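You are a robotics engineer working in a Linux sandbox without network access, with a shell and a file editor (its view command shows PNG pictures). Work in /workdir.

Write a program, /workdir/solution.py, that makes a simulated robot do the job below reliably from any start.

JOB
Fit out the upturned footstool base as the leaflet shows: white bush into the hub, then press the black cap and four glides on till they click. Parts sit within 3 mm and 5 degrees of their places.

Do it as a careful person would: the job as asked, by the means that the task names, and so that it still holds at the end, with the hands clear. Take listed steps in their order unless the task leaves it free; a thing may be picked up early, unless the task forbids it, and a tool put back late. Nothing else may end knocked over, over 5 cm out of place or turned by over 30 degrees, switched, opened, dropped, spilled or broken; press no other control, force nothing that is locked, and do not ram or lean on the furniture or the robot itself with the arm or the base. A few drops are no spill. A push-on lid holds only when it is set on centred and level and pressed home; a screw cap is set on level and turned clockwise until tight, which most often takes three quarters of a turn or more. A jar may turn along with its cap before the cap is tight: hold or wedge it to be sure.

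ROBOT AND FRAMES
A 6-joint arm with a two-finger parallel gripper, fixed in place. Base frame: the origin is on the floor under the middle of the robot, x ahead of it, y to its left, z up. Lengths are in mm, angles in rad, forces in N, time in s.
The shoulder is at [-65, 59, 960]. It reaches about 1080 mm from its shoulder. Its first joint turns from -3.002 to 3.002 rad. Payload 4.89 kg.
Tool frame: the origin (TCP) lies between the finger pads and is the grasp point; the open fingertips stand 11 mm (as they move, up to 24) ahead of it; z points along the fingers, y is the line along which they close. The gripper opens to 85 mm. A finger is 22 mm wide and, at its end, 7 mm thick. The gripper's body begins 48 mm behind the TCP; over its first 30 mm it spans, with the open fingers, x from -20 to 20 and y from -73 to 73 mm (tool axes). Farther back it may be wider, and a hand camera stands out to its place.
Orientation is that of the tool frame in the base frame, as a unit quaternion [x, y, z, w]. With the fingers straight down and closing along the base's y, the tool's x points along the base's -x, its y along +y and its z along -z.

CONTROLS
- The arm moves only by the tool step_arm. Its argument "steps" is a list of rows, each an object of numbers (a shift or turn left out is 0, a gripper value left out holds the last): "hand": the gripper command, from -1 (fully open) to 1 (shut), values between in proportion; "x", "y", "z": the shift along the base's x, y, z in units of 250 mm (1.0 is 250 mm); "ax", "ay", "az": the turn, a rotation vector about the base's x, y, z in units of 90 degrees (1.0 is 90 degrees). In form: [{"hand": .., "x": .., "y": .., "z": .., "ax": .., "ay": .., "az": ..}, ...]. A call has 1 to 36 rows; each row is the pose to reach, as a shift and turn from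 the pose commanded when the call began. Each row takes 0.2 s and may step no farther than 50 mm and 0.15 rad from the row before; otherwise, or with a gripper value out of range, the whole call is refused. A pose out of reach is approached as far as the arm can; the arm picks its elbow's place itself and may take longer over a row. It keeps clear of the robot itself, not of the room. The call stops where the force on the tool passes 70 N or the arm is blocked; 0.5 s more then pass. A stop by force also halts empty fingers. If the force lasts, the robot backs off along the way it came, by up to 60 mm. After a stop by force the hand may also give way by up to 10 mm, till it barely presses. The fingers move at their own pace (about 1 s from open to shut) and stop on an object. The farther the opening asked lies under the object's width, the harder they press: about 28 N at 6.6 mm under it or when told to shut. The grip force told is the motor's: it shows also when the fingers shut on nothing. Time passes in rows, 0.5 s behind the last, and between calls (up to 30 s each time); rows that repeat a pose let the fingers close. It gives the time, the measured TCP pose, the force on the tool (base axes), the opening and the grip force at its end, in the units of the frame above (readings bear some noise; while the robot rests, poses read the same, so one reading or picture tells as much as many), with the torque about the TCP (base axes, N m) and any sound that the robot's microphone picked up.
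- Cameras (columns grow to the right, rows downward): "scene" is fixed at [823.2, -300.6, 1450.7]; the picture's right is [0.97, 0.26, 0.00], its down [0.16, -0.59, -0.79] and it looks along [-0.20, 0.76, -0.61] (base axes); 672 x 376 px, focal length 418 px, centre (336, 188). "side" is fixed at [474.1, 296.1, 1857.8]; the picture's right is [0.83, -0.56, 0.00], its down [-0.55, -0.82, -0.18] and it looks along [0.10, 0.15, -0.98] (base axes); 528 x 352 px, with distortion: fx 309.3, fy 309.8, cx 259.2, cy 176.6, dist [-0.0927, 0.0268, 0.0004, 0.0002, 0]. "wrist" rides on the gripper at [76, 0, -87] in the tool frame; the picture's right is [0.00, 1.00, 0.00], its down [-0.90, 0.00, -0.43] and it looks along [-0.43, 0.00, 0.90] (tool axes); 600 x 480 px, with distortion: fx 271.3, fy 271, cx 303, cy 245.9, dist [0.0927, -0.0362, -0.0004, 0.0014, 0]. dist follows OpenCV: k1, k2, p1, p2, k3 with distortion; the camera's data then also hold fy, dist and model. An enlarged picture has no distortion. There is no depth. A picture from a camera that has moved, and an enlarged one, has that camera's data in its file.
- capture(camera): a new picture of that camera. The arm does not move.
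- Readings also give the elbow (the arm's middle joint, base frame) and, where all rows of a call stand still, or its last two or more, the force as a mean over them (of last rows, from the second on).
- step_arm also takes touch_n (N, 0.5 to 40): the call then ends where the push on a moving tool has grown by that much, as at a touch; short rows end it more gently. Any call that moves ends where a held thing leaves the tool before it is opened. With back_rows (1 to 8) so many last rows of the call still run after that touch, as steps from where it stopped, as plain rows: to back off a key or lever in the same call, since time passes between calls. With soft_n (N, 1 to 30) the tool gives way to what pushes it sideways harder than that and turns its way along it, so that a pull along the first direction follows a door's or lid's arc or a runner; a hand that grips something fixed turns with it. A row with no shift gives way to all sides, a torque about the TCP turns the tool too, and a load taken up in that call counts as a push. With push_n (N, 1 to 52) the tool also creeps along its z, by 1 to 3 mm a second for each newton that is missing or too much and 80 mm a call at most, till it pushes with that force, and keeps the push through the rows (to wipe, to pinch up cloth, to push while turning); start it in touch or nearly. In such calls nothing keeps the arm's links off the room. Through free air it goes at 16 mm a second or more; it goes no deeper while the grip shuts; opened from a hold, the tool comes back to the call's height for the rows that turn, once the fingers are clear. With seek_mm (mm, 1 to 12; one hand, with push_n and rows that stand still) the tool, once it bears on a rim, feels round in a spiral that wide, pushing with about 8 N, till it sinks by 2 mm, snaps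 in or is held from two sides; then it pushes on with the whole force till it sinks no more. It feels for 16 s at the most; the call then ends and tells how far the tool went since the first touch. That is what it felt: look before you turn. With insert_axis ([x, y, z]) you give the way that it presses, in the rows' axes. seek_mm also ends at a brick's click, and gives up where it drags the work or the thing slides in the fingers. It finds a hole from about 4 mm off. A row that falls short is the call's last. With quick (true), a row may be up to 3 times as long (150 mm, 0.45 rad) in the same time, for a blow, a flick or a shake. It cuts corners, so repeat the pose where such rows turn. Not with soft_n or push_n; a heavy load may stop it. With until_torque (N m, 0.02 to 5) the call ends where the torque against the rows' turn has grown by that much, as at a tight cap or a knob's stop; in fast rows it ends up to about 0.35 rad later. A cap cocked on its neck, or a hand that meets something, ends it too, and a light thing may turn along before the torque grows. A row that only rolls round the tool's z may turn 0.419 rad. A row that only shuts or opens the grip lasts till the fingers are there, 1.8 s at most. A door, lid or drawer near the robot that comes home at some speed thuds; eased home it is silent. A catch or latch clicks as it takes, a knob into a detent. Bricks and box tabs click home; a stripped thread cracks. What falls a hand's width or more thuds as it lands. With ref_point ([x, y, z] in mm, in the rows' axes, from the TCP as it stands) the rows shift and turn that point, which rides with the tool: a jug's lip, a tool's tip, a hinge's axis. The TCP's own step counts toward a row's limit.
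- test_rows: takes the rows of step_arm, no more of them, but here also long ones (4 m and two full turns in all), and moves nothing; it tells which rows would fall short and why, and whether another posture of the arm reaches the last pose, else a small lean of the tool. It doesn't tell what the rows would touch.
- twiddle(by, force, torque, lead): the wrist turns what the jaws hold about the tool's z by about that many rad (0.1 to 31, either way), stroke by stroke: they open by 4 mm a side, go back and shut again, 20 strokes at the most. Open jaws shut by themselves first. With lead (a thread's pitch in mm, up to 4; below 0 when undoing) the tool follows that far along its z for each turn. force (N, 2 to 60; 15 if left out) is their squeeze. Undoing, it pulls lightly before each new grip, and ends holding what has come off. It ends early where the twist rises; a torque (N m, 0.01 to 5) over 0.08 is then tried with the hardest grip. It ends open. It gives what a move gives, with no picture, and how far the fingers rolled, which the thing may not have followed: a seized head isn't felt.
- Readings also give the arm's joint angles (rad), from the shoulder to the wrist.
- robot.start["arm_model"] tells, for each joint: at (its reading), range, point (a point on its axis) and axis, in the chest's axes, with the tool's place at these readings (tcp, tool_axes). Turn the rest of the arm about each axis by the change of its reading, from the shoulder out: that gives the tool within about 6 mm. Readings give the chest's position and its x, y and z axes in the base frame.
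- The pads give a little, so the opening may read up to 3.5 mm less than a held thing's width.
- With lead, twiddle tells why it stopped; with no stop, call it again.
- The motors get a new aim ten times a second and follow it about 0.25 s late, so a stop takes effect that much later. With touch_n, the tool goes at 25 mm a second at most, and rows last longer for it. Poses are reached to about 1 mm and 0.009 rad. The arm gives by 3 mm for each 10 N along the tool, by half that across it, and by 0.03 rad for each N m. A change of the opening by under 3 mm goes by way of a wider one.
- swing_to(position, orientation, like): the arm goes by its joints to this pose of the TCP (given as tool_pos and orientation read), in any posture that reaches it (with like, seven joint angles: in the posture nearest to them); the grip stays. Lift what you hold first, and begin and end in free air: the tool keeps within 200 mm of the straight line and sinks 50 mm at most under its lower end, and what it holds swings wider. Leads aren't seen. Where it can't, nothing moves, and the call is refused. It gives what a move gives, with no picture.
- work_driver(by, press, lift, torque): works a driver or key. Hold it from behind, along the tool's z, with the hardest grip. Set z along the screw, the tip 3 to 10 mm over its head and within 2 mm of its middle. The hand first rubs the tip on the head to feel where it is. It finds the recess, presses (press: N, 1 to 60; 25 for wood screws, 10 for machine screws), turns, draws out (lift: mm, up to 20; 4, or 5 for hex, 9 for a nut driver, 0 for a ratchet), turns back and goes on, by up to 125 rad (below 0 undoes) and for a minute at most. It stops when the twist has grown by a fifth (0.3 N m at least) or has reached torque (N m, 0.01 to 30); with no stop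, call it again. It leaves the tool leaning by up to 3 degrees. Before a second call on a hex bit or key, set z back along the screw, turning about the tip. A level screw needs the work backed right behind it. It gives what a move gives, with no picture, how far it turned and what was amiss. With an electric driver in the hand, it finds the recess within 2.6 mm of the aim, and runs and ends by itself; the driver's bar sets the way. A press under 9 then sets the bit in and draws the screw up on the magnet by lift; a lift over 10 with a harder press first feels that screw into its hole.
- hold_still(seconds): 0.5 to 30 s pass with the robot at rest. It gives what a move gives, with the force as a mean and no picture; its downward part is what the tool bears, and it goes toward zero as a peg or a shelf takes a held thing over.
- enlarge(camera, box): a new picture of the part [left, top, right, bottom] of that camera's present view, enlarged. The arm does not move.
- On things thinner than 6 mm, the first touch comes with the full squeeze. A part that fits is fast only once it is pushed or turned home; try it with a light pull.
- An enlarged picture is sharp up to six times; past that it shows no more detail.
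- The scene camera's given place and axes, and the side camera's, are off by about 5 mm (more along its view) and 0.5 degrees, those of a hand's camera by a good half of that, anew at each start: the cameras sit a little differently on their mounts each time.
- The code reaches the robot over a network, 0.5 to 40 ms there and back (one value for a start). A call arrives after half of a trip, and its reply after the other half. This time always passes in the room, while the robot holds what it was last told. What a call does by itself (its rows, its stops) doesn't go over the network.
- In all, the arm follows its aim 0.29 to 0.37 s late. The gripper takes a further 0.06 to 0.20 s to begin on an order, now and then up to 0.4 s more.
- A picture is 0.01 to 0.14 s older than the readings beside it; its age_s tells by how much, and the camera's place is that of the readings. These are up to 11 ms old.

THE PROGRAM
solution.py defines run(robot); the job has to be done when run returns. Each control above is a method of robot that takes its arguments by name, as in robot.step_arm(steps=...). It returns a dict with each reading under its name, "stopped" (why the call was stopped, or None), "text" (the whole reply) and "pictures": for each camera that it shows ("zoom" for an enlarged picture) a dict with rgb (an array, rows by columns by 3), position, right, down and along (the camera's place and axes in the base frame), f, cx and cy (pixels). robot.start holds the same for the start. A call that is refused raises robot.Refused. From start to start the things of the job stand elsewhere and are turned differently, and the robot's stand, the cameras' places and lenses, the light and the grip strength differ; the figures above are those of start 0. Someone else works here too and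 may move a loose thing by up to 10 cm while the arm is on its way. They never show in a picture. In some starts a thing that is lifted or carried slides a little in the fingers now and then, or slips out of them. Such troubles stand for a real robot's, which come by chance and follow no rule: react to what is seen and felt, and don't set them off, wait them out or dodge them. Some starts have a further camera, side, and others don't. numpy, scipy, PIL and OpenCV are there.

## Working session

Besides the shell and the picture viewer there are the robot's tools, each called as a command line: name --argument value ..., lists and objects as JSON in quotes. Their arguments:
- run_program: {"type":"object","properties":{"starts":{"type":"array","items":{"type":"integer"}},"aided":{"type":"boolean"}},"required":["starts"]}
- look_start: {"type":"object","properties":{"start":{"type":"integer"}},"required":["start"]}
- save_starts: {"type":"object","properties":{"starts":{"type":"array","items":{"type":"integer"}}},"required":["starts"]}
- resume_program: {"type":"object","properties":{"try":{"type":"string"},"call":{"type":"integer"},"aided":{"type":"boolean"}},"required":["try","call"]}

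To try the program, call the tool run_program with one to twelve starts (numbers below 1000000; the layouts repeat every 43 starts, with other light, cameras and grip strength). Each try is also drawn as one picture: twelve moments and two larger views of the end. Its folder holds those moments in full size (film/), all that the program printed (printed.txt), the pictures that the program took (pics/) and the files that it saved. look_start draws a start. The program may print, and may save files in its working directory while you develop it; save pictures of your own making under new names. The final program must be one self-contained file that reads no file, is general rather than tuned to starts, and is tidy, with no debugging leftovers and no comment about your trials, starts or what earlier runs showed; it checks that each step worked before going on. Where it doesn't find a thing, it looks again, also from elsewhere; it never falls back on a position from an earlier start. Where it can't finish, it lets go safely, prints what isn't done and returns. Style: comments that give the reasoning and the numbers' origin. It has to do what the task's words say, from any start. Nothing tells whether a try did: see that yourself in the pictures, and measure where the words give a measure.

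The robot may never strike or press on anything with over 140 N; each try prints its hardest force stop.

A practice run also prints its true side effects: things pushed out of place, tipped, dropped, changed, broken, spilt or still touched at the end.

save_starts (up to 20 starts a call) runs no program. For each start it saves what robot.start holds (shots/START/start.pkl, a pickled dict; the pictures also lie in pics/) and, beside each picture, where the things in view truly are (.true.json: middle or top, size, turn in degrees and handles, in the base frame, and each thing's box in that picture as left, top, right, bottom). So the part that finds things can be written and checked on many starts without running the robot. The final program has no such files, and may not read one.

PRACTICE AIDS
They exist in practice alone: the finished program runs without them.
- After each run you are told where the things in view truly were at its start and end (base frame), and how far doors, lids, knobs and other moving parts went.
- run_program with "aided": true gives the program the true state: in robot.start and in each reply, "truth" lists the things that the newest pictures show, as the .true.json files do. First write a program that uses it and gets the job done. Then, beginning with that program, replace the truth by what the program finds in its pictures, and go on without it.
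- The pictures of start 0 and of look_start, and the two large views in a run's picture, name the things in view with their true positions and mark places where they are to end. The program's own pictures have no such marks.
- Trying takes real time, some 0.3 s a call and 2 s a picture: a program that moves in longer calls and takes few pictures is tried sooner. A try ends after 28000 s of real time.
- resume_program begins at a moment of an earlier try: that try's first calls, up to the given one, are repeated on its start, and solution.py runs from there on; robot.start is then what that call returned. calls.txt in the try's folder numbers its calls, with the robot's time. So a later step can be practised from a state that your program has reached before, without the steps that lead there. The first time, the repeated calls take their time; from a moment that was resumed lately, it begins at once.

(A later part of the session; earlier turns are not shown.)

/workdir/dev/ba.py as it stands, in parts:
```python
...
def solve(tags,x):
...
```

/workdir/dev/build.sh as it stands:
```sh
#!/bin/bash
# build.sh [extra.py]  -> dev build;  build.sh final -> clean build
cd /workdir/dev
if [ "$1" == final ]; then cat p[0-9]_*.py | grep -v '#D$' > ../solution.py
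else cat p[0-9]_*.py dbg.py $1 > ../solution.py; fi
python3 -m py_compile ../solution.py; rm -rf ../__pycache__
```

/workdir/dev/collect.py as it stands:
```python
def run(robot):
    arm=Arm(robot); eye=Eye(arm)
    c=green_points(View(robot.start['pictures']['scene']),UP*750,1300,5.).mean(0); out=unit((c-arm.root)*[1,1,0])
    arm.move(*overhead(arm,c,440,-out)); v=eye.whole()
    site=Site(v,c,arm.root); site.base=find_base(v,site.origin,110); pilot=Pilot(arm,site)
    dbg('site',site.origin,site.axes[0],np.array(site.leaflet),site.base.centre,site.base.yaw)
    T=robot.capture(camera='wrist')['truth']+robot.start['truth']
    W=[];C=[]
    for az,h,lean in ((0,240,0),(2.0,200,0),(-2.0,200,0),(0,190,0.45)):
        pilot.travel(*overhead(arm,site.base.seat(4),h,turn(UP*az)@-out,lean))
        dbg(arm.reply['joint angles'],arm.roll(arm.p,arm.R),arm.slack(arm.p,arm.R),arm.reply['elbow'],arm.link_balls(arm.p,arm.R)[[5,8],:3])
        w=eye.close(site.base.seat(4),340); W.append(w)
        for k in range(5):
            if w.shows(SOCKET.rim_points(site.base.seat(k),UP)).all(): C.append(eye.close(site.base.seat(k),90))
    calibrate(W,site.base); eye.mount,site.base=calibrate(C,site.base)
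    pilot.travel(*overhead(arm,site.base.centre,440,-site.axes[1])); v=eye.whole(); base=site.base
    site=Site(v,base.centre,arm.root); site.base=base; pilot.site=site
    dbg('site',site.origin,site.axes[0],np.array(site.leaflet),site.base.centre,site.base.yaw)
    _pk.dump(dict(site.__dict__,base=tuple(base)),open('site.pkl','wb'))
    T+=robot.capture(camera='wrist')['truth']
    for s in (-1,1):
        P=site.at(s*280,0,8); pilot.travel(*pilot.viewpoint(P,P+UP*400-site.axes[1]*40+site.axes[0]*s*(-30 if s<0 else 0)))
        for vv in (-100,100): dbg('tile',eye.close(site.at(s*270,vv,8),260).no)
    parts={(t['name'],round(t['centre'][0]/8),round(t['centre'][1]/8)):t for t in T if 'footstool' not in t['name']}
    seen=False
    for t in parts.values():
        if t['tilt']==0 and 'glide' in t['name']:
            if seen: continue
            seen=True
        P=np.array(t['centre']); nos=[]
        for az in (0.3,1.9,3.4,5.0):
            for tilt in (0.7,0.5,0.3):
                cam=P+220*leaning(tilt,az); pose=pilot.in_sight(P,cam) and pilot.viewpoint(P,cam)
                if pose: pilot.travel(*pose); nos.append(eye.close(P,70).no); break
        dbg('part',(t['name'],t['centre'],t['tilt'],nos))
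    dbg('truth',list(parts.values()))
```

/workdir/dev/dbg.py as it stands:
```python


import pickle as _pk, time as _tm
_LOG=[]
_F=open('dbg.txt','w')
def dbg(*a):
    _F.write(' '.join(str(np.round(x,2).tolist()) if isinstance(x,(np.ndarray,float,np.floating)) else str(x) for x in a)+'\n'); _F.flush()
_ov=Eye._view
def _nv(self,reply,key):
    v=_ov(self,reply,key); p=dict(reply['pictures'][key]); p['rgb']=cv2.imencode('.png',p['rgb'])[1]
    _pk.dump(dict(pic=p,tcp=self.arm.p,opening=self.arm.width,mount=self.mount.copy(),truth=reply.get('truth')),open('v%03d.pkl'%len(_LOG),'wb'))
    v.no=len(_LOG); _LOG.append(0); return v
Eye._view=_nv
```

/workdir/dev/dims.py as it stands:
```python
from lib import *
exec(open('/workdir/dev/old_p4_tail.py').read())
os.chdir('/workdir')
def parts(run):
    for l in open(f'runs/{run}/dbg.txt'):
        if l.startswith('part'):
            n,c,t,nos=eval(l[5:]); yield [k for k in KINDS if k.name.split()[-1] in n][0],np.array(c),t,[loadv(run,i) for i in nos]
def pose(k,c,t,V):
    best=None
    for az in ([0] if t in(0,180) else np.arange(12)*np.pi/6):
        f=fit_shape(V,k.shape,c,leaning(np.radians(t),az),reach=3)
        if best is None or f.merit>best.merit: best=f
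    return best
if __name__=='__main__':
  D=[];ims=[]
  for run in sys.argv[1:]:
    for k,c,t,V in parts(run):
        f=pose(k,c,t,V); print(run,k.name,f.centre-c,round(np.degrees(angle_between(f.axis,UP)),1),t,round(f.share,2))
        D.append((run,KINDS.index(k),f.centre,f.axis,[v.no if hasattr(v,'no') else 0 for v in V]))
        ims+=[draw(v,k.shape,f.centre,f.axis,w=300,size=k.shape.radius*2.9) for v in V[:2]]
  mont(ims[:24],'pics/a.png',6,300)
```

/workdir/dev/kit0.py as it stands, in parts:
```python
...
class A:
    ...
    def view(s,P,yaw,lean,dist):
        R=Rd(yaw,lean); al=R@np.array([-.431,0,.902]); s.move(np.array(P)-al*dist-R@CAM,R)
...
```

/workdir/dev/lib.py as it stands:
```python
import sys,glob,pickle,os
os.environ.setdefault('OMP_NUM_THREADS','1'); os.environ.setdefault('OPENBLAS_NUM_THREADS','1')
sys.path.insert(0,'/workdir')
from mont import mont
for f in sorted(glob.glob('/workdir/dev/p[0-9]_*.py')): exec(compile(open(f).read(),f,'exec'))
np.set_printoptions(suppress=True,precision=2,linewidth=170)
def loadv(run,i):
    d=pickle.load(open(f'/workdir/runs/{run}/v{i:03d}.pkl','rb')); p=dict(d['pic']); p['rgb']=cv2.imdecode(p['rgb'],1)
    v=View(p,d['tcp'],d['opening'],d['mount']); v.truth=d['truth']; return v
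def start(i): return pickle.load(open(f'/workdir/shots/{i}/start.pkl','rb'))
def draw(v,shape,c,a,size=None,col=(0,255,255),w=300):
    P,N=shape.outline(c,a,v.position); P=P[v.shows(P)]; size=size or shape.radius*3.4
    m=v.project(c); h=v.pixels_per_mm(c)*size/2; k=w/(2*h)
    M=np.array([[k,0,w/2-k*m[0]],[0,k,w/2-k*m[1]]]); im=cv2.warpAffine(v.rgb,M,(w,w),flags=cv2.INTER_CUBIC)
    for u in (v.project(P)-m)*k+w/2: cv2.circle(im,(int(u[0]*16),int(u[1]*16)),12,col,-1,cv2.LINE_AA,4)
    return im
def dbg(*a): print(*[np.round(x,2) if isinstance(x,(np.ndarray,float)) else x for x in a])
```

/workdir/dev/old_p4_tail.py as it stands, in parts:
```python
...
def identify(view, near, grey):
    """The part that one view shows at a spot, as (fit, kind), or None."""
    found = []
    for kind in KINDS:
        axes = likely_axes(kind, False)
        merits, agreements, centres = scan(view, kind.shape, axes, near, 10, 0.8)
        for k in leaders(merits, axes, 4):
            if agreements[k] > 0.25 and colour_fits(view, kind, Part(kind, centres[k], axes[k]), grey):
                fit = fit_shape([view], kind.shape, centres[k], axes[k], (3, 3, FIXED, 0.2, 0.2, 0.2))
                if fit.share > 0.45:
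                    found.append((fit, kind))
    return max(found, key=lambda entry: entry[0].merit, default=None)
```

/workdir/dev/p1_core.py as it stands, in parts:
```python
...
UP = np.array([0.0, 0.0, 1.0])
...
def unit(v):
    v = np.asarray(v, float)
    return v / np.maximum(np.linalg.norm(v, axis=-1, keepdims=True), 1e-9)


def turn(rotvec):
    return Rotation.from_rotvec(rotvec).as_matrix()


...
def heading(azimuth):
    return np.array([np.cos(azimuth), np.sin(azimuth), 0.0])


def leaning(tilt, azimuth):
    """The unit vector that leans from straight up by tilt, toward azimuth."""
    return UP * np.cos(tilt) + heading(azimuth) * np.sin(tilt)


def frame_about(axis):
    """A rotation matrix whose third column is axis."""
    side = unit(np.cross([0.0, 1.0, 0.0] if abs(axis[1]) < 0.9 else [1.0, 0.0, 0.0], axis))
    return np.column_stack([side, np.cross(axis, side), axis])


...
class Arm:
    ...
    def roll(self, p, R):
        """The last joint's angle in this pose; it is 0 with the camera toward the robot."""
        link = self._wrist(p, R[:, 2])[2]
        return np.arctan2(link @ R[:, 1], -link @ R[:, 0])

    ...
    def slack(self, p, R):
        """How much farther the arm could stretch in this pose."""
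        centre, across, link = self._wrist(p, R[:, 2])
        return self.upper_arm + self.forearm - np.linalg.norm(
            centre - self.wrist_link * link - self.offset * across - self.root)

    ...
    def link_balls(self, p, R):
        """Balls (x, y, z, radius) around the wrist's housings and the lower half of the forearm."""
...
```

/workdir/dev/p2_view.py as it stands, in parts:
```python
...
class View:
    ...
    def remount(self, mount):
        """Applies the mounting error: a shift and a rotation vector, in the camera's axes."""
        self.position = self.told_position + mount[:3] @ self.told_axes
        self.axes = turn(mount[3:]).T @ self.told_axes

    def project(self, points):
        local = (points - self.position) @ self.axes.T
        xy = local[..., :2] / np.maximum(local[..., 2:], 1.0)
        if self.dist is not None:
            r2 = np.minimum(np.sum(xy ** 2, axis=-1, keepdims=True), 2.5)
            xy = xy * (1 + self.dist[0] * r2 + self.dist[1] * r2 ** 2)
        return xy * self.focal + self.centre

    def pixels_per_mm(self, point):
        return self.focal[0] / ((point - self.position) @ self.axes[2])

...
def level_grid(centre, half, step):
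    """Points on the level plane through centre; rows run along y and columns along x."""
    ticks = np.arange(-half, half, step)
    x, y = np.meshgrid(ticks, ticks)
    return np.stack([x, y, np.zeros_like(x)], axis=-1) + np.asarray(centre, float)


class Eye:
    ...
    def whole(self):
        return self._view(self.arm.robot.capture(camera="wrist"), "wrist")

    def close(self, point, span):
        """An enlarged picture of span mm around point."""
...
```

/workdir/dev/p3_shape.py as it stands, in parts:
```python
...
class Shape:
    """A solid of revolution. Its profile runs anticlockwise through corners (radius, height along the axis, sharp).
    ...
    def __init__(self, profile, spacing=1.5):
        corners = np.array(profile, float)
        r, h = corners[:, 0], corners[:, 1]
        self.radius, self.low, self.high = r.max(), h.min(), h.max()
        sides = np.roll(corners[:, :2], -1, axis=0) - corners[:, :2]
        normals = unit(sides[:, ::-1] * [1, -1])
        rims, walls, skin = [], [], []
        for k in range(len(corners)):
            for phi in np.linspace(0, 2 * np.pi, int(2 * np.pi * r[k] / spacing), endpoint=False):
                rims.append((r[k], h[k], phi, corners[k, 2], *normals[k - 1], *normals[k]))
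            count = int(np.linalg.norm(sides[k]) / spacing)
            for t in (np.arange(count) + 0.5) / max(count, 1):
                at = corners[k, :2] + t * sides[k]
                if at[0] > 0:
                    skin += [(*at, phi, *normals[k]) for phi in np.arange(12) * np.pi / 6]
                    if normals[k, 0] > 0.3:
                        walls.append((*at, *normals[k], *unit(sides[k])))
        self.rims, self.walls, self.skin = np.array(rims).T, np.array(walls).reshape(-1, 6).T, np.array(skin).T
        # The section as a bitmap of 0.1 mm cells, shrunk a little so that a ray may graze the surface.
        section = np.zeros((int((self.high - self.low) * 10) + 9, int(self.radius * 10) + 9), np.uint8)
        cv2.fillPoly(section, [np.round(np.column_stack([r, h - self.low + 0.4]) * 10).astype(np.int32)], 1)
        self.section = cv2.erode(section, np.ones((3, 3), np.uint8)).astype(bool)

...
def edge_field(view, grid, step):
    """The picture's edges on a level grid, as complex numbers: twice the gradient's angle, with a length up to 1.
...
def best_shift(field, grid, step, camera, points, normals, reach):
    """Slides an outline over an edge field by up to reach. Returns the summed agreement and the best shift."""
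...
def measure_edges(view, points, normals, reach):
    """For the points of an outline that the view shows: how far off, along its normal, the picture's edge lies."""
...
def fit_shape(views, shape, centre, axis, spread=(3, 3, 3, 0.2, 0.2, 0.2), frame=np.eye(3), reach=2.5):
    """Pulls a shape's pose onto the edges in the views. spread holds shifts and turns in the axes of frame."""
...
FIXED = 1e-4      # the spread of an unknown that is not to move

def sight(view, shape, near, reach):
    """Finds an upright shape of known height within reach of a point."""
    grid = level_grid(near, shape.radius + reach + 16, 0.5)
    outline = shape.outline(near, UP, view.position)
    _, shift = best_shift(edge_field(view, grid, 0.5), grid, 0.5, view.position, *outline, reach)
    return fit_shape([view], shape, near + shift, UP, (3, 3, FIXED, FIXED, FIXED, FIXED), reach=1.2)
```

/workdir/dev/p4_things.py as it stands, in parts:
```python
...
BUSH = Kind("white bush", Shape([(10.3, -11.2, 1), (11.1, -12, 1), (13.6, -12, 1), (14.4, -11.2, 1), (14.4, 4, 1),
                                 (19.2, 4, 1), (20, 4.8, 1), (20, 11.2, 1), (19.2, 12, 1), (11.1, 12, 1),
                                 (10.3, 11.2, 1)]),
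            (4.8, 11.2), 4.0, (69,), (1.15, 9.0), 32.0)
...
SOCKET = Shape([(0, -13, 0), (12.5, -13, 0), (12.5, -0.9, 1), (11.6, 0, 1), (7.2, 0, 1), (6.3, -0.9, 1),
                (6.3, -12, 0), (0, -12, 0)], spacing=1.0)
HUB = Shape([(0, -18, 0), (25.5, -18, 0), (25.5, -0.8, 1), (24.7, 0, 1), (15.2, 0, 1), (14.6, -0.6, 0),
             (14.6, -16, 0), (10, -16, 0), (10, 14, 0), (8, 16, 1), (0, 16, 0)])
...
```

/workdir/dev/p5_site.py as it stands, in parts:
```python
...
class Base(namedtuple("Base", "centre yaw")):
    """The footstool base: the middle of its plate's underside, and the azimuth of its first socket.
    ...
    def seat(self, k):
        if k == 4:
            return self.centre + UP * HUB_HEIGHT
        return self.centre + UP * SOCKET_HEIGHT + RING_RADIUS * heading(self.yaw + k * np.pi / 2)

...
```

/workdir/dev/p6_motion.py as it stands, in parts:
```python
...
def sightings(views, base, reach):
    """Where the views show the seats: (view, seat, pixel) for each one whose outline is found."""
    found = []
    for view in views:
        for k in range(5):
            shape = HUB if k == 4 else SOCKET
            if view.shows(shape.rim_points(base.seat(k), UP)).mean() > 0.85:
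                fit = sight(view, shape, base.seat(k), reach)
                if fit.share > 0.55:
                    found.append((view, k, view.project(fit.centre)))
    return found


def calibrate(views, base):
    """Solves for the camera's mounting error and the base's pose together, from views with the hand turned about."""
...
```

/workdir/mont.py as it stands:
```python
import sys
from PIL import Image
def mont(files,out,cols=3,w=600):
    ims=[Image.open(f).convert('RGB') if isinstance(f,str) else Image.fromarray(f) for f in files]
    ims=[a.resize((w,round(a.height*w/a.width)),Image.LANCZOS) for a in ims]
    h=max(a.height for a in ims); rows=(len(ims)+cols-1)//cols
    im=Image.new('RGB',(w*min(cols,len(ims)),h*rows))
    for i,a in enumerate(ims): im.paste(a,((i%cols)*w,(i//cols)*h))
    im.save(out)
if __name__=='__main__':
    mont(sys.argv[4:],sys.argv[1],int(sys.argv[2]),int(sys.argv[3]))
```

View /workdir/pics/a.png

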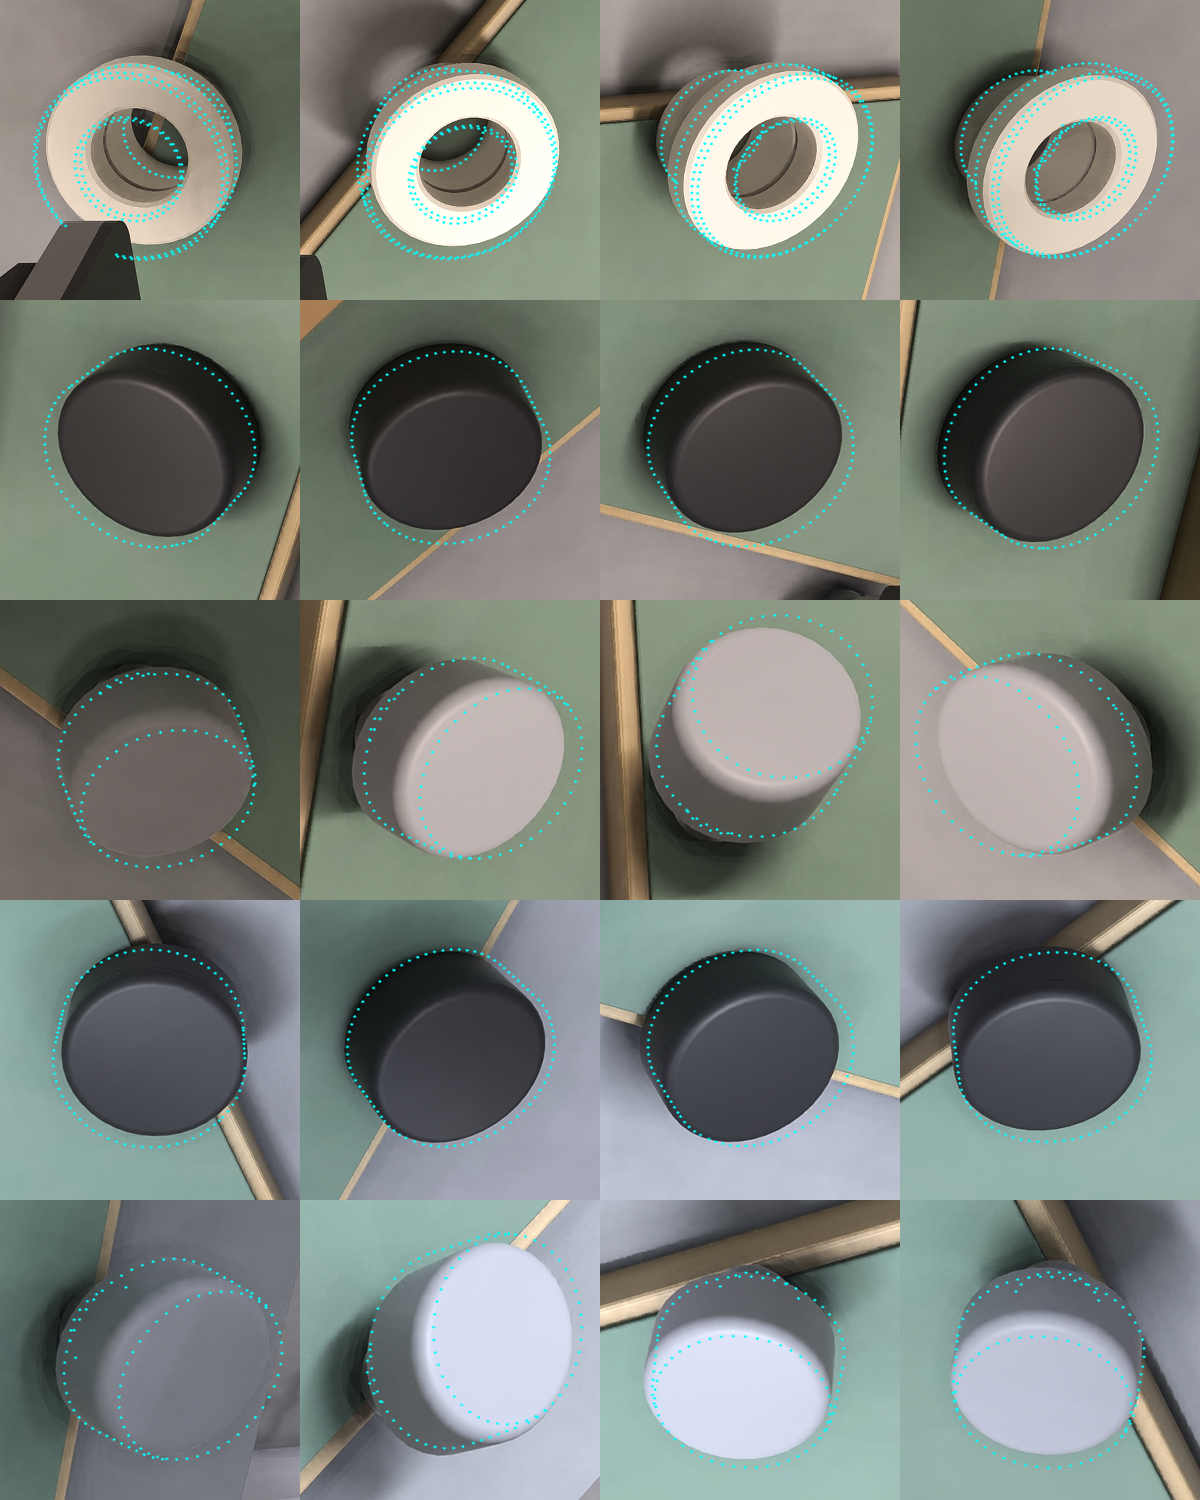

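```bash
cd /workdir/dev; cat > /tmp/a.py <<'E'
import sys; sys.path.insert(0,'/workdir/dev')
from dims import *
for run in ('009_start1','009_start28'):
  S=pickle.load(open(f'runs/{run}/site.pkl','rb')); B=Base(*S['base'])
  for i in range(2,22):
    v=loadv(run,i)
    if v.focal[0]<900 or d_mount(v) if False else v.focal[0]<900: continue
    v.remount(pickle.load(open(f'runs/{run}/v028.pkl','rb'))['mount'])
    k=np.argmin([np.linalg.norm(v.project(B.seat(k))-v.size/2) for k in range(5)]); c=B.seat(k); sh=HUB if k==4 else SOCKET
    f=fit_shape([v],sh,c,UP,(3,3,30,FIXED,FIXED,FIXED),frame=frame_about(unit(c-v.position)),reach=1)
    print(k,np.linalg.norm(c-v.position).round(),(f.centre-c)@frame_about(unit(c-v.position)),round(f.share,2),end=' | ')
  print()
  for k,c,t,V in parts(run):
    if k is not BUSH: continue
    a=leaning(np.radians(t),0)
    for v in V:
        f=sight(v,k.shape,c,6) if t==0 else pose(k,c,t,[v])
        for _ in range(2): f=fit_shape([v],k.shape,f.centre,a,(3,3,30,FIXED,FIXED,FIXED),frame=frame_about(unit(c-v.position)),reach=1.5)
        print(k.name,(v.position-c).round(),(f.centre-c),(f.centre-c)@unit(c-v.position),round(f.share,2))
E
python3 /tmp/a.py
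```

```text
0 367.0 [-0.23  0.24  3.65] 0.75 | 1 363.0 [0.02 0.24 4.55] 0.76 | 2 319.0 [0.14 0.1  4.16] 0.83 | 3 324.0 [ 0.05 -0.1   4.  ] 0.84 | 4 338.0 [-0.01  0.11  1.62] 0.72 | 1 321.0 [0.07 0.01 4.44] 0.84 | 2 335.0 [-0.04 -0.1   5.52] 0.74 | 3 292.0 [0.05 0.   5.09] 0.86 | 4 297.0 [ 0.04 -0.11  1.65] 0.72 | 0 316.0 [0.2  0.05 4.8 ] 0.84 | 2 297.0 [-0.03 -0.02  4.38] 0.8 | 3 338.0 [0.09 0.11 5.43] 0.88 | 4 297.0 [0.06 0.02 1.57] 0.75 | 0 363.0 [ 0.07 -0.14  5.75] 0.75 | 1 356.0 [-0.08 -0.26  5.44] 0.78 | 2 232.0 [-0.18 -0.15  4.04] 0.89 | 3 242.0 [0.08 0.04 4.16] 0.84 | 
white bush [ 98.  33. 194.] [-0.18  0.66 -5.99] 5.271125761204603 0.82
white bush [-36. 101. 193.] [ 2.5  -0.83 -5.62] 5.699703568504834 0.9
white bush [-139.  -36.  168.] [ 2.54  0.5  -6.47] 6.590541609878902 0.86
white bush [  41. -138.  168.] [ 0.41  3.08 -6.09] 6.468151871548271 0.88
0 361.0 [-0.19  0.11  3.9 ] 0.76 | 1 353.0 [0.08 0.28 4.13] 0.78 | 2 307.0 [ 0.19 -0.    4.06] 0.88 | 3 316.0 [ 0.01 -0.12  4.36] 0.89 | 4 328.0 [0.02 0.04 1.19] 0.69 | 0 270.0 [-0.01 -0.1   4.18] 0.89 | 1 320.0 [-0.13  0.    3.96] 0.83 | 2 326.0 [-0.17  0.02  4.76] 0.73 | 3 276.0 [-0.17  0.13  4.82] 0.88 | 4 288.0 [-0.2   0.03  1.58] 0.76 | 0 302.0 [ 0.16 -0.33  4.86] 0.86 | 2 293.0 [ 0.07 -0.18  4.44] 0.88 | 3 328.0 [ 0.03 -0.13  5.03] 0.91 | 4 286.0 [ 0.02 -0.18  1.58] 0.73 | 0 362.0 [0.15 0.11 5.32] 0.78 | 1 341.0 [ 0.1  -0.15  5.39] 0.82 | 2 214.0 [-0.02  0.    3.95] 0.89 | 
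white bush [131.  38. 161.] [-1.95  0.11 -5.77] 5.590244355302242 0.62
white bush [-45. 135. 160.] [ 1.23 -1.43 -5.58] 5.335300649394863 0.65
white bush [-133.  -33.  160.] [ 2.32  0.96 -5.85] 6.059827467734122 0.65
white bush [  36. -133.  160.] [-0.18  2.72 -5.31] 5.771434009759522 0.65
```

```bash
cd /workdir/dev; cat > /tmp/a.py <<'E'
import sys; sys.path.insert(0,'/workdir/dev')
from dims import *
for run in ('009_start1','009_start9','009_start28'):
  S=pickle.load(open(f'runs/{run}/site.pkl','rb')); B=Base(*S['base']); obs=[]; m0=pickle.load(open(f'runs/{run}/v030.pkl','rb'))['mount']
  for i in range(2,24):
    v=loadv(run,i)
    if v.focal[0]<900 or np.any(pickle.load(open(f'runs/{run}/v{i:03d}.pkl','rb'))['mount']): continue
    v.remount(m0)
    k=np.argmin([np.linalg.norm(v.project(B.seat(k))-v.size/2) for k in range(5)]); c=B.seat(k); sh=HUB if k==4 else SOCKET
    f=fit_shape([v],sh,c,UP,(3,3,30,FIXED,FIXED,FIXED),frame=frame_about(unit(c-v.position)),reach=1)
    obs.append((v,k,v.project(f.centre),np.linalg.norm(f.centre-v.position)))
  C=[]
  for k,c,t,V in parts(run):
    a=pose(k,c,t,V).axis if t not in (0,180) else leaning(np.radians(t),0)
    for v in V:
        g=c-UP*5.5
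        for _ in range(3): g=fit_shape([v],k.shape,g,a,(3,3,30,FIXED,FIXED,FIXED),frame=frame_about(unit(c-v.position)),reach=2).centre
        obs.append((v,5+len(C),v.project(g),np.linalg.norm(g-v.position)))
    C.append(c)
  C=np.array(C)
  def pt(x,k): return x[15+3*(k-5):18+3*(k-5)] if k>=5 else x[6:9]+(UP*x[11] if k==4 else UP*96.5+heading(x[9]+k*np.pi/2)*x[10])
  def res(x,w):
    r=[]
    for v,k,uv,d in obs:
        v.remount(x[:6]); p=pt(x,k); q=(v.project(p)-v.centre)/v.focal; q=q*(1+x[12]+x[13]*(q@q))
        r+=list((q*v.focal+v.centre-uv)/v.pixels_per_mm(p))
    return np.r_[r,x[12]*w[0],x[13]*w[1],x[14]]
  for w in ((1e4,1e4),(0,1e4),(0,0)):
    s=optimize.least_squares(res,np.r_[m0,B.centre,B.yaw,134.5,75,0,0,0,C.ravel()],x_scale='jac',args=(w,)); x=s.x
    print(x[:3],np.degrees(x[3:6]),x[6:9],x[10:12],x[12:14]*100,(x[15:].reshape(-1,3)-C).mean(0),'rms %.2f'%np.sqrt(np.mean(s.fun**2)))
E
python3 /tmp/a.py
```

```text
[-0.99  0.8  -6.06] [-0.24 -0.05  0.46] [629.18 516.78 751.37] [136.41  74.47] [-0.  0.] [ 0.02  0.17 -0.65] rms 0.22
[-0.99  0.81 -5.41] [-0.25 -0.05  0.46] [629.19 516.79 751.47] [136.47  74.33] [-0.32  0.  ] [ 0.    0.15 -0.63] rms 0.22
[-0.97  0.89 -5.96] [-0.21 -0.05  0.47] [629.19 516.79 751.39] [136.3   74.23] [-0.12  0.52] [-0.    0.16 -0.71] rms 0.22
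[ 0.87 -1.81  2.06] [0.1  0.12 0.17] [664.72 338.83 751.48] [137.45  74.24] [-0. -0.] [ 0.08 -0.77  0.37] rms 0.17
[ 0.87 -1.76  2.13] [0.1  0.12 0.17] [664.72 338.83 751.54] [137.5  74.2] [-0.08 -0.  ] [ 0.07 -0.76  0.45] rms 0.17
[ 0.89 -1.78  3.2 ] [0.05 0.12 0.15] [664.73 338.84 751.76] [137.87  74.35] [-0.54 -1.01] [ 0.08 -0.77  0.7 ] rms 0.17
[ 1.91 -2.05  2.87] [-0.15  0.27 -0.21] [628.99 375.29 751.69] [136.58  74.41] [-0.  0.] [ 0.06  0.5  -1.11] rms 0.16
[ 1.9  -2.    3.14] [-0.15  0.27 -0.21] [628.98 375.29 751.77] [136.64  74.33] [-0.17 -0.  ] [ 0.06  0.5  -1.04] rms 0.16
[ 1.9  -2.04  3.39] [-0.16  0.27 -0.22] [628.99 375.29 751.8 ] [136.71  74.37] [-0.27 -0.22] [ 0.06  0.5  -1.01] rms 0.16
```

```bash
cd /workdir/dev; sed -i 's/^RING_RADIUS, TUBE_RADIUS, RING_HEIGHT = .*/RING_RADIUS, TUBE_RADIUS, RING_HEIGHT = 136.0, 8.8, 84.2/; s/^SOCKET_HEIGHT, HUB_HEIGHT = .*/SOCKET_HEIGHT, HUB_HEIGHT = 96.5, 74.5/' p4_things.py
python3 - <<'E'
s=open('collect.py').read()
s=s.replace("((0,240,0),(2.0,200,0),(-2.0,200,0),(0,190,0.45))","((0,260,0),(1.9,110,0),(-1.9,110,0),(0,150,0.45))")
s=s.replace("        dbg(arm.reply['joint angles'],arm.roll(arm.p,arm.R),arm.slack(arm.p,arm.R),arm.reply['elbow'],arm.link_balls(arm.p,arm.R)[[5,8],:3])\n","")
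s=s.replace("w=eye.close(site.base.seat(4),340); W.append(w)","w=eye.whole()").replace("calibrate(W,site.base); ","")
s=s.replace("for tilt in (0.7,0.5,0.3):","for tilt in ((0.7,0.5,0.3) if az!=3.4 else (0.3,0.1)):")
open('collect.py','w').write(s)
E
./build.sh collect.py
```

```text
(no output)
```

run_program --starts '[6,8,13,28,42]' --aided true

```text
start 6: the program crashed; ended at 22 s after 28 calls; force stops 0; side effects: none; picture: runs/010_start6/film.png
truly, at the start (base frame, mm): white hub bush middle [578.0, 745.0, 763.0], turned 89.0 degrees; black post cap middle [915.0, 460.0, 758.0], turned 128.0 degrees; grey foot glide middle [352.0, 595.0, 762.0], turned 47.0 degrees; grey foot glide middle [518.0, 790.0, 750.0], turned 42.0 degrees; grey foot glide middle [727.0, 199.0, 762.0], turned -112.0 degrees; grey foot glide middle [829.0, 278.0, 762.0], turned -121.0 degrees; footstool base middle [665.0, 481.0, 799.0], turned -45.0 degrees
truly, at the end (base frame, mm): white hub bush middle [578.0, 745.0, 763.0], turned 89.0 degrees; black post cap middle [915.0, 460.0, 758.0], turned 128.0 degrees; grey foot glide middle [352.0, 595.0, 762.0], turned 47.0 degrees; grey foot glide middle [518.0, 790.0, 750.0], turned 42.0 degrees; grey foot glide middle [727.0, 199.0, 762.0], turned -112.0 degrees; grey foot glide middle [829.0, 278.0, 762.0], turned -121.0 degrees; footstool base middle [665.0, 481.0, 799.0], turned -45.0 degrees; footstool job board middle [665.0, 481.0, 753.0], turned -45.0 degrees; footstool leaflet middle [856.0, 739.0, 873.0], turned -42.0 degrees
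Traceback (most recent call last):
  File "solution.py", line 860, in run
    eye.mount,site.base=calibrate(C,site.base)
    ^^^^^^^^^^^^^^^^^^^
TypeError: cannot unpack non-iterable NoneType object

start 8: the program ran to its end; ended at 96 s after 76 calls; force stops 0; side effects: none; picture: runs/010_start8/film.png
truly, at the start (base frame, mm): white hub bush middle [441.0, 694.0, 763.0], turned -57.0 degrees; black post cap middle [718.0, 210.0, 758.0], turned -66.0 degrees; grey foot glide middle [315.0, 511.0, 762.0], turned -152.0 degrees; grey foot glide middle [332.0, 623.0, 762.0], turned 141.0 degrees; grey foot glide middle [742.0, 116.0, 751.0], turned 127.0 degrees; grey foot glide middle [722.0, 303.0, 762.0], turned 148.0 degrees; footstool base middle [559.0, 445.0, 799.0], turned -45.0 degrees; footstool job board middle [559.0, 445.0, 753.0], turned -45.0 degrees
truly, at the end (base frame, mm): white hub bush middle [441.0, 694.0, 763.0], turned -57.0 degrees; black post cap middle [718.0, 210.0, 758.0], turned -66.0 degrees; grey foot glide middle [315.0, 511.0, 762.0], turned -152.0 degrees; grey foot glide middle [332.0, 623.0, 762.0], turned 141.0 degrees; grey foot glide middle [742.0, 116.0, 751.0], turned 127.0 degrees; grey foot glide middle [722.0, 303.0, 762.0], turned 148.0 degrees

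start 13: the program crashed; ended at 22 s after 29 calls; force stops 0; side effects: none; picture: runs/010_start13/film.png
truly, at the start (base frame, mm): white hub bush middle [483.0, 761.0, 757.0], turned -154.0 degrees; black post cap middle [694.0, 205.0, 758.0], turned -130.0 degrees; grey foot glide middle [571.0, 740.0, 762.0], turned 158.0 degrees; grey foot glide middle [350.0, 497.0, 762.0], turned -121.0 degrees; grey foot glide middle [739.0, 301.0, 762.0], turned -127.0 degrees; grey foot glide middle [934.0, 358.0, 762.0], turned 160.0 degrees
truly, at the end (base frame, mm): white hub bush middle [483.0, 761.0, 757.0], turned -154.0 degrees; black post cap middle [694.0, 205.0, 758.0], turned -130.0 degrees; grey foot glide middle [571.0, 740.0, 762.0], turned 158.0 degrees; grey foot glide middle [350.0, 497.0, 762.0], turned -121.0 degrees; grey foot glide middle [739.0, 301.0, 762.0], turned -127.0 degrees; grey foot glide middle [934.0, 358.0, 762.0], turned 160.0 degrees; footstool base middle [629.0, 445.0, 799.0], turned -45.0 degrees; footstool job board middle [629.0, 445.0, 753.0], turned -45.0 degrees; footstool leaflet middle [914.0, 582.0, 873.0], turned -48.0 degrees
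Traceback (most recent call last):
  File "solution.py", line 860, in run
    eye.mount,site.base=calibrate(C,site.base)
    ^^^^^^^^^^^^^^^^^^^
TypeError: cannot unpack non-iterable NoneType object

start 28: the program ran to its end; ended at 89 s after 70 calls; force stops 0; side effects: none; picture: runs/010_start28/film.png
truly, at the start (base frame, mm): white hub bush middle [422.0, 683.0, 752.0], turned 89.0 degrees; black post cap middle [921.0, 215.0, 754.0], turned 163.0 degrees; grey foot glide middle [570.0, 665.0, 762.0], turned 101.0 degrees; grey foot glide middle [337.0, 506.0, 762.0], turned 75.0 degrees; grey foot glide middle [846.0, 327.0, 762.0], turned 120.0 degrees; grey foot glide middle [907.0, 301.0, 762.0], turned 51.0 degrees; footstool base middle [629.0, 375.0, 799.0], turned -45.0 degrees
truly, at the end (base frame, mm): white hub bush middle [422.0, 683.0, 752.0], turned 89.0 degrees; black post cap middle [921.0, 215.0, 754.0], turned 163.0 degrees; grey foot glide middle [570.0, 665.0, 762.0], turned 101.0 degrees; grey foot glide middle [337.0, 506.0, 762.0], turned 75.0 degrees; grey foot glide middle [846.0, 327.0, 762.0], turned 120.0 degrees; grey foot glide middle [907.0, 301.0, 762.0], turned 51.0 degrees; footstool leaflet middle [868.0, 560.0, 873.0], turned -44.0 degrees; footstool base middle [629.0, 375.0, 799.0], turned -45.0 degrees; footstool job board middle [629.0, 375.0, 753.0], turned -45.0 degrees

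start 42: the program ran to its end; ended at 95 s after 79 calls; force stops 0; side effects: none; picture: runs/010_start42/film.png
truly, at the start (base frame, mm): white hub bush middle [670.0, 439.0, 763.0], turned -121.0 degrees; black post cap middle [554.0, -101.0, 753.0], turned -102.0 degrees; grey foot glide middle [491.0, 554.0, 752.0], turned 10.0 degrees; grey foot glide middle [548.0, 522.0, 762.0], turned -11.0 degrees; grey foot glide middle [662.0, 38.0, 762.0], turned 11.0 degrees; grey foot glide middle [411.0, -19.0, 762.0], turned -86.0 degrees; footstool base middle [560.0, 220.0, 799.0], turned -90.0 degrees; footstool job board middle [560.0, 220.0, 753.0], turned -90.0 degrees
truly, at the end (base frame, mm): white hub bush middle [670.0, 439.0, 763.0], turned -121.0 degrees; black post cap middle [554.0, -101.0, 753.0], turned -102.0 degrees; grey foot glide middle [491.0, 554.0, 752.0], turned 10.0 degrees; grey foot glide middle [548.0, 522.0, 762.0], turned -11.0 degrees; grey foot glide middle [662.0, 38.0, 762.0], turned 11.0 degrees; grey foot glide middle [411.0, -19.0, 762.0], turned -86.0 degrees; footstool base middle [560.0, 220.0, 799.0], turned -90.0 degrees; footstool job board middle [560.0, 220.0, 753.0], turned -90.0 degrees; footstool leaflet middle [855.0, 256.0, 873.0], turned -88.0 degrees
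```

```bash
cd /workdir; for s in 6 13 8 28 42; do grep '^site\|^calib' runs/010_start$s/dbg.txt | cut -c1-260; done; cat > /tmp/a.py <<'E'
import sys; sys.path.insert(0,'/workdir/dev')
from lib import *
os.chdir('/workdir'); ims=[]
for run in ('010_start6','010_start13'):
  l=open(f'runs/{run}/dbg.txt').readline(); a=eval('['+l[5:].replace('] ','],')+']'); B=Base(np.array(a[3]),a[4])
  for i in range(1,22):
    if not os.path.exists(f'runs/{run}/v{i:03d}.pkl'): continue
    v=loadv(run,i)
    if v.focal[0]<300: continue
    k=np.argmin([np.linalg.norm(v.project(B.seat(k))-v.size/2) for k in range(5)]); c=B.seat(k); sh=HUB if k==4 else SOCKET
    f=sight(v,sh,c,16); print(k,(f.centre-c)[:2].round(),round(f.share,2),end=' | '); ims.append(draw(v,sh,f.centre,UP,w=200))
  print()
mont(ims,'pics/a.png',9,200)
E
python3 /tmp/a.py
```

```text
site [661.06, 485.31, 750.0] [0.71, -0.71, 0.0] [232.0, 0.05, -256.0, 172.0] [661.06, 482.31, 750.0] 0.0
site [633.56, 447.75, 750.0] [0.71, -0.71, 0.0] [213.59, -0.06, -108.0, 316.0] [632.06, 444.75, 750.0] 0.0
site [562.32, 447.1, 750.0] [0.71, -0.7, 0.0] [226.59, -0.17, -224.0, 200.0] [562.32, 447.1, 750.0] 0.0
calib 15 [0.78, -2.54, -0.7] [0.23, -0.14, 0.54] [558.58, 445.02, 750.54] -0.27 0.18 0.27
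site [556.83, 444.88, 750.54] [0.7, -0.71, 0.0] [228.68, -0.17, -316.0, 280.0] [558.58, 445.02, 750.54] -0.0
site [630.52, 372.67, 750.0] [0.7, -0.71, 0.0] [209.28, 0.02, -172.0, 252.0] [629.02, 372.67, 750.0] 0.0
calib 15 [1.23, -2.34, 4.23] [-0.09, 0.39, -0.23] [629.03, 375.24, 750.8] 0.18 0.31 0.44
site [627.03, 375.24, 750.8] [0.71, -0.71, 0.0] [208.32, 0.02, -172.0, 248.0] [629.03, 375.24, 750.8] 0.0
site [557.2, 221.18, 750.0] [0.01, -1.0, 0.0] [202.72, 0.04, -244.0, 180.0] [557.2, 222.68, 750.0] 0.79
calib 17 [-3.78, 0.5, -3.92] [-0.23, -0.04, 0.35] [560.27, 219.36, 751.29] 44.91 0.23 0.6
site [559.27, 220.36, 751.29] [-0.0, -1.0, 0.0] [204.36, 0.03, -244.0, 180.0] [560.27, 219.36, 751.29] 0.78
0 [ 5. -1.] 0.57 | 1 [3. 3.] 0.46 | 2 [-1.  0.] 0.58 | 3 [ 2. -3.] 0.73 | 4 [3. 0.] 0.54 | 3 [ 3. -9.] 0.53 | 4 [ 4. -4.] 0.46 | 0 [11. -3.] 0.5 | 2 [ 2. -1.] 0.56 | 3 [ 5. -7.] 0.46 | 4 [ 6. -2.] 0.46 | 0 [ 7. -0.] 0.59 | 1 [5. 5.] 0.53 | 2 [-1. -0.] 0.53 | 3 [ 3. -4.] 0.69 | 4 [ 3. -1.] 0.43 | 
0 [5. 0.] 0.56 | 1 [2. 4.] 0.58 | 2 [-1.  1.] 0.71 | 3 [ 1. -2.] 0.78 | 4 [2. 1.] 0.55 | 2 [-8.  6.] 0.51 | 3 [-4.  1.] 0.48 | 4 [-4.  5.] 0.54 | 0 [ 1. -5.] 0.46 | 2 [-7. -4.] 0.53 | 3 [-4. -9.] 0.54 | 4 [-4. -4.] 0.49 | 0 [9. 2.] 0.51 | 1 [5. 8.] 0.5 | 2 [-1.  2.] 0.49 | 3 [ 3. -3.] 0.49 | 4 [3. 1.] 0.38 | 
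```

View /workdir/pics/a.png

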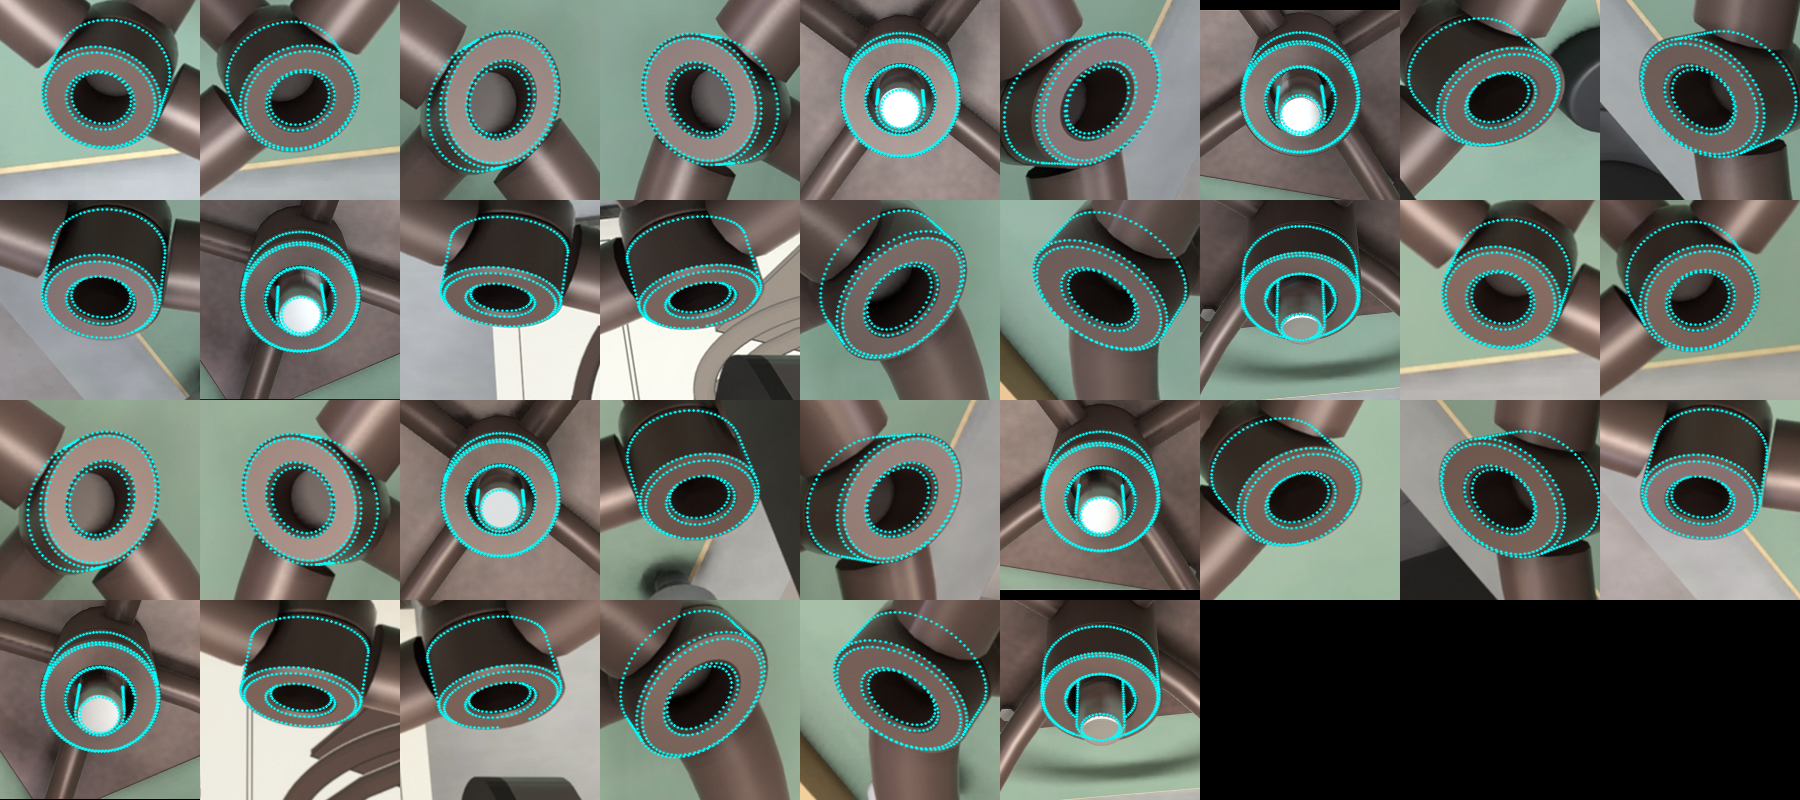

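```bash
cd /workdir/dev; python3 - <<'E'
s=open('p3_shape.py').read()
i=s.index('def sight(')
s=s[:i]+'''def sight(view, shape, near, reach):
    """Finds an upright shape of known height within reach of a point."""
    grid = level_grid(near, shape.radius + reach + 16, 0.5)
    outline = shape.outline(near, UP, view.position)
    _, shift = best_shift(edge_field(view, grid, 0.5), grid, 0.5, view.position, *outline, reach)
    # The fit may move along the line of sight, so that a small error of scale does not spoil it.
    frame = frame_about(unit(near + shift - view.position))
    fit = fit_shape([view], shape, near + shift, UP, (3, 3, 20, FIXED, FIXED, FIXED), frame, reach=1.2)
    ray = fit.centre - view.position
    return fit._replace(centre=view.position + ray * (near[2] - view.position[2]) / ray[2])
'''
open('p3_shape.py','w').write(s)
s=open('p3_shape.py').read()
s=s.replace("        r, h = corners[:, 0], corners[:, 1]\n","        r, h = corners[:, 0], corners[:, 1]\n        self.corners = corners  #D\n")
open('p3_shape.py','w').write(s)
s=open('p6_motion.py').read()
s=s.replace("fit.share > 0.55","fit.share > 0.45")
open('p6_motion.py','w').write(s)
E
cat > dims2.py <<'E'
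from dims import *
def calviews(run):
    out=[]
    for i in range(1,26):
        if not os.path.exists(f'runs/{run}/v{i:03d}.pkl'): break
        if np.any(pickle.load(open(f'runs/{run}/v{i:03d}.pkl','rb'))['mount']): break
        v=loadv(run,i)
        if v.focal[0]>500: out.append(v)
    return out
def rough(run):
    l=open(f'runs/{run}/dbg.txt').readline(); a=eval('['+l[5:].replace('] ','],')+']'); return Base(np.array(a[3]),a[4])
def fitdims(prof,items,spacing,fix=(),sig=.4,reaches=(.6,.5,.4,.3,.3,.25,.25),free_axis=True):
    prof=np.array(prof,float); p0=prof.copy(); n=len(prof); items=[list(i) for i in items]
    for reach in reaches:
        sh=Shape(prof,spacing); m=2*n+6*len(items); H=np.zeros((m,m)); g=np.zeros(m); allo=[]
        for j,(V,c,a) in enumerate(items):
            for v in V:
                P,N,o,ok=measure_edges(v,*sh.outline(c,a,v.position),reach); P,N,o=P[ok],N[ok],o[ok]
                h=(P-c)@a; rad=P-c-h[:,None]*a; r=np.linalg.norm(rad,axis=1); rad/=r[:,None]
                A=prof[:,:2]; S=np.roll(A,-1,0)-A; Q=np.c_[r,h][:,None]-A; t=np.clip((Q*S).sum(-1)/(S*S).sum(-1),0,1)
                k=np.linalg.norm(Q-t[...,None]*S,axis=-1).argmin(1); t=t[np.arange(len(k)),k]; J=np.zeros((len(o),m)); I=np.arange(len(o))
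                for kk,w in ((k,1-t),((k+1)%n,t)): J[I,2*kk]+=w*(rad*N).sum(1); J[I,2*kk+1]+=w*(N@a)
                J[:,2*n+6*j:2*n+6*j+3]=N; J[:,2*n+6*j+3:2*n+6*j+6]=np.cross(P-c,N)*(1 if abs(a[2])<.9999 else 0)
                w=1/(1+(o/(.3*reach))**2); H+=(J.T*w)@J; g+=(J.T*w)@o; allo+=list(o)
        pr=np.r_[np.full(2*n,(1./sig)**2),np.tile([.01,.01,.01,1,1,1],len(items))]
        for f in fix: pr[f]=1e8
        pr[0:2*n:2][p0[:,0]==0]=1e8
        g[:2*n]-=pr[:2*n]*(prof-p0)[:,:2].ravel(); s=np.linalg.solve(H+np.diag(pr),g)
        prof[:,:2]+=s[:2*n].reshape(-1,2)
        for j,it in enumerate(items): it[1]=it[1]+s[2*n+6*j:][:3]; it[2]=turn(s[2*n+6*j+3:][:3])@it[2]
    print([(round(float(a),2),round(float(b),2),int(c)) for a,b,c in prof],'med %.3f'%np.median(np.abs(allo)))
    return prof,items
if __name__=='__main__':
  D={}
  for run in ['010_start6','010_start13','010_start8','010_start28','010_start42']:
    V=calviews(run); m,B=calibrate(V,rough(run))
    for v in V: v.remount(m)
    seen=sightings(V,B,2); pts={}
    def res(x):
        r=[]
        for v,k,uv in seen:
            v.remount(x[:6]); p=x[6:9]+(UP*x[11] if k==4 else UP*96.5+heading(x[9]+k*np.pi/2)*x[10]); r+=list((v.project(p)-uv)/v.pixels_per_mm(p))
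        return np.array(r)
    s=optimize.least_squares(res,np.r_[m,B.centre,B.yaw,136,74.5],x_scale='jac'); x=s.x; print('   free',x[:3],x[6:9],x[10:],'rms %.2f'%np.sqrt(np.mean(s.fun**2)))
    D[run]=(m,tuple(B),x)
  pickle.dump(D,open('/tmp/cal.pkl','wb'))
E
python3 dims2.py
```

```text
calib 16 [-0.41  0.66  5.85] [ 0.2  -0.28 -0.32] [665.12 480.48 751.01] 0.0 0.18 0.44
   free [-0.42  0.83  3.97] [665.13 480.39 751.26] [137.04  74.22] rms 0.07
calib 17 [ 2.9  -2.61  3.23] [ 0.21 -0.06 -0.18] [629.73 445.21 751.07] -0.02 0.21 0.73
   free [ 2.85 -2.45  1.05] [629.68 445.13 751.36] [137.17  74.26] rms 0.13
calib 16 [ 0.81 -2.63 -0.61] [ 0.23 -0.15  0.56] [558.59 445.02 750.41] -0.29 0.15 0.27
   free [ 0.85 -2.46 -2.18] [558.49 444.93 750.66] [136.78  74.25] rms 0.06
calib 17 [ 1.4  -2.25  4.25] [-0.08  0.35 -0.21] [629.1  375.26 750.86] 0.13 0.17 0.45
   free [ 1.4  -2.23  2.05] [629.12 375.24 751.08] [137.27  74.28] rms 0.05
calib 17 [-3.79  0.47 -3.9 ] [-0.23 -0.04  0.36] [560.28 219.35 751.25] 44.91 0.24 0.67
   free [-3.96  0.46 -6.12] [560.3  219.36 751.43] [137.24  74.45] rms 0.13
```

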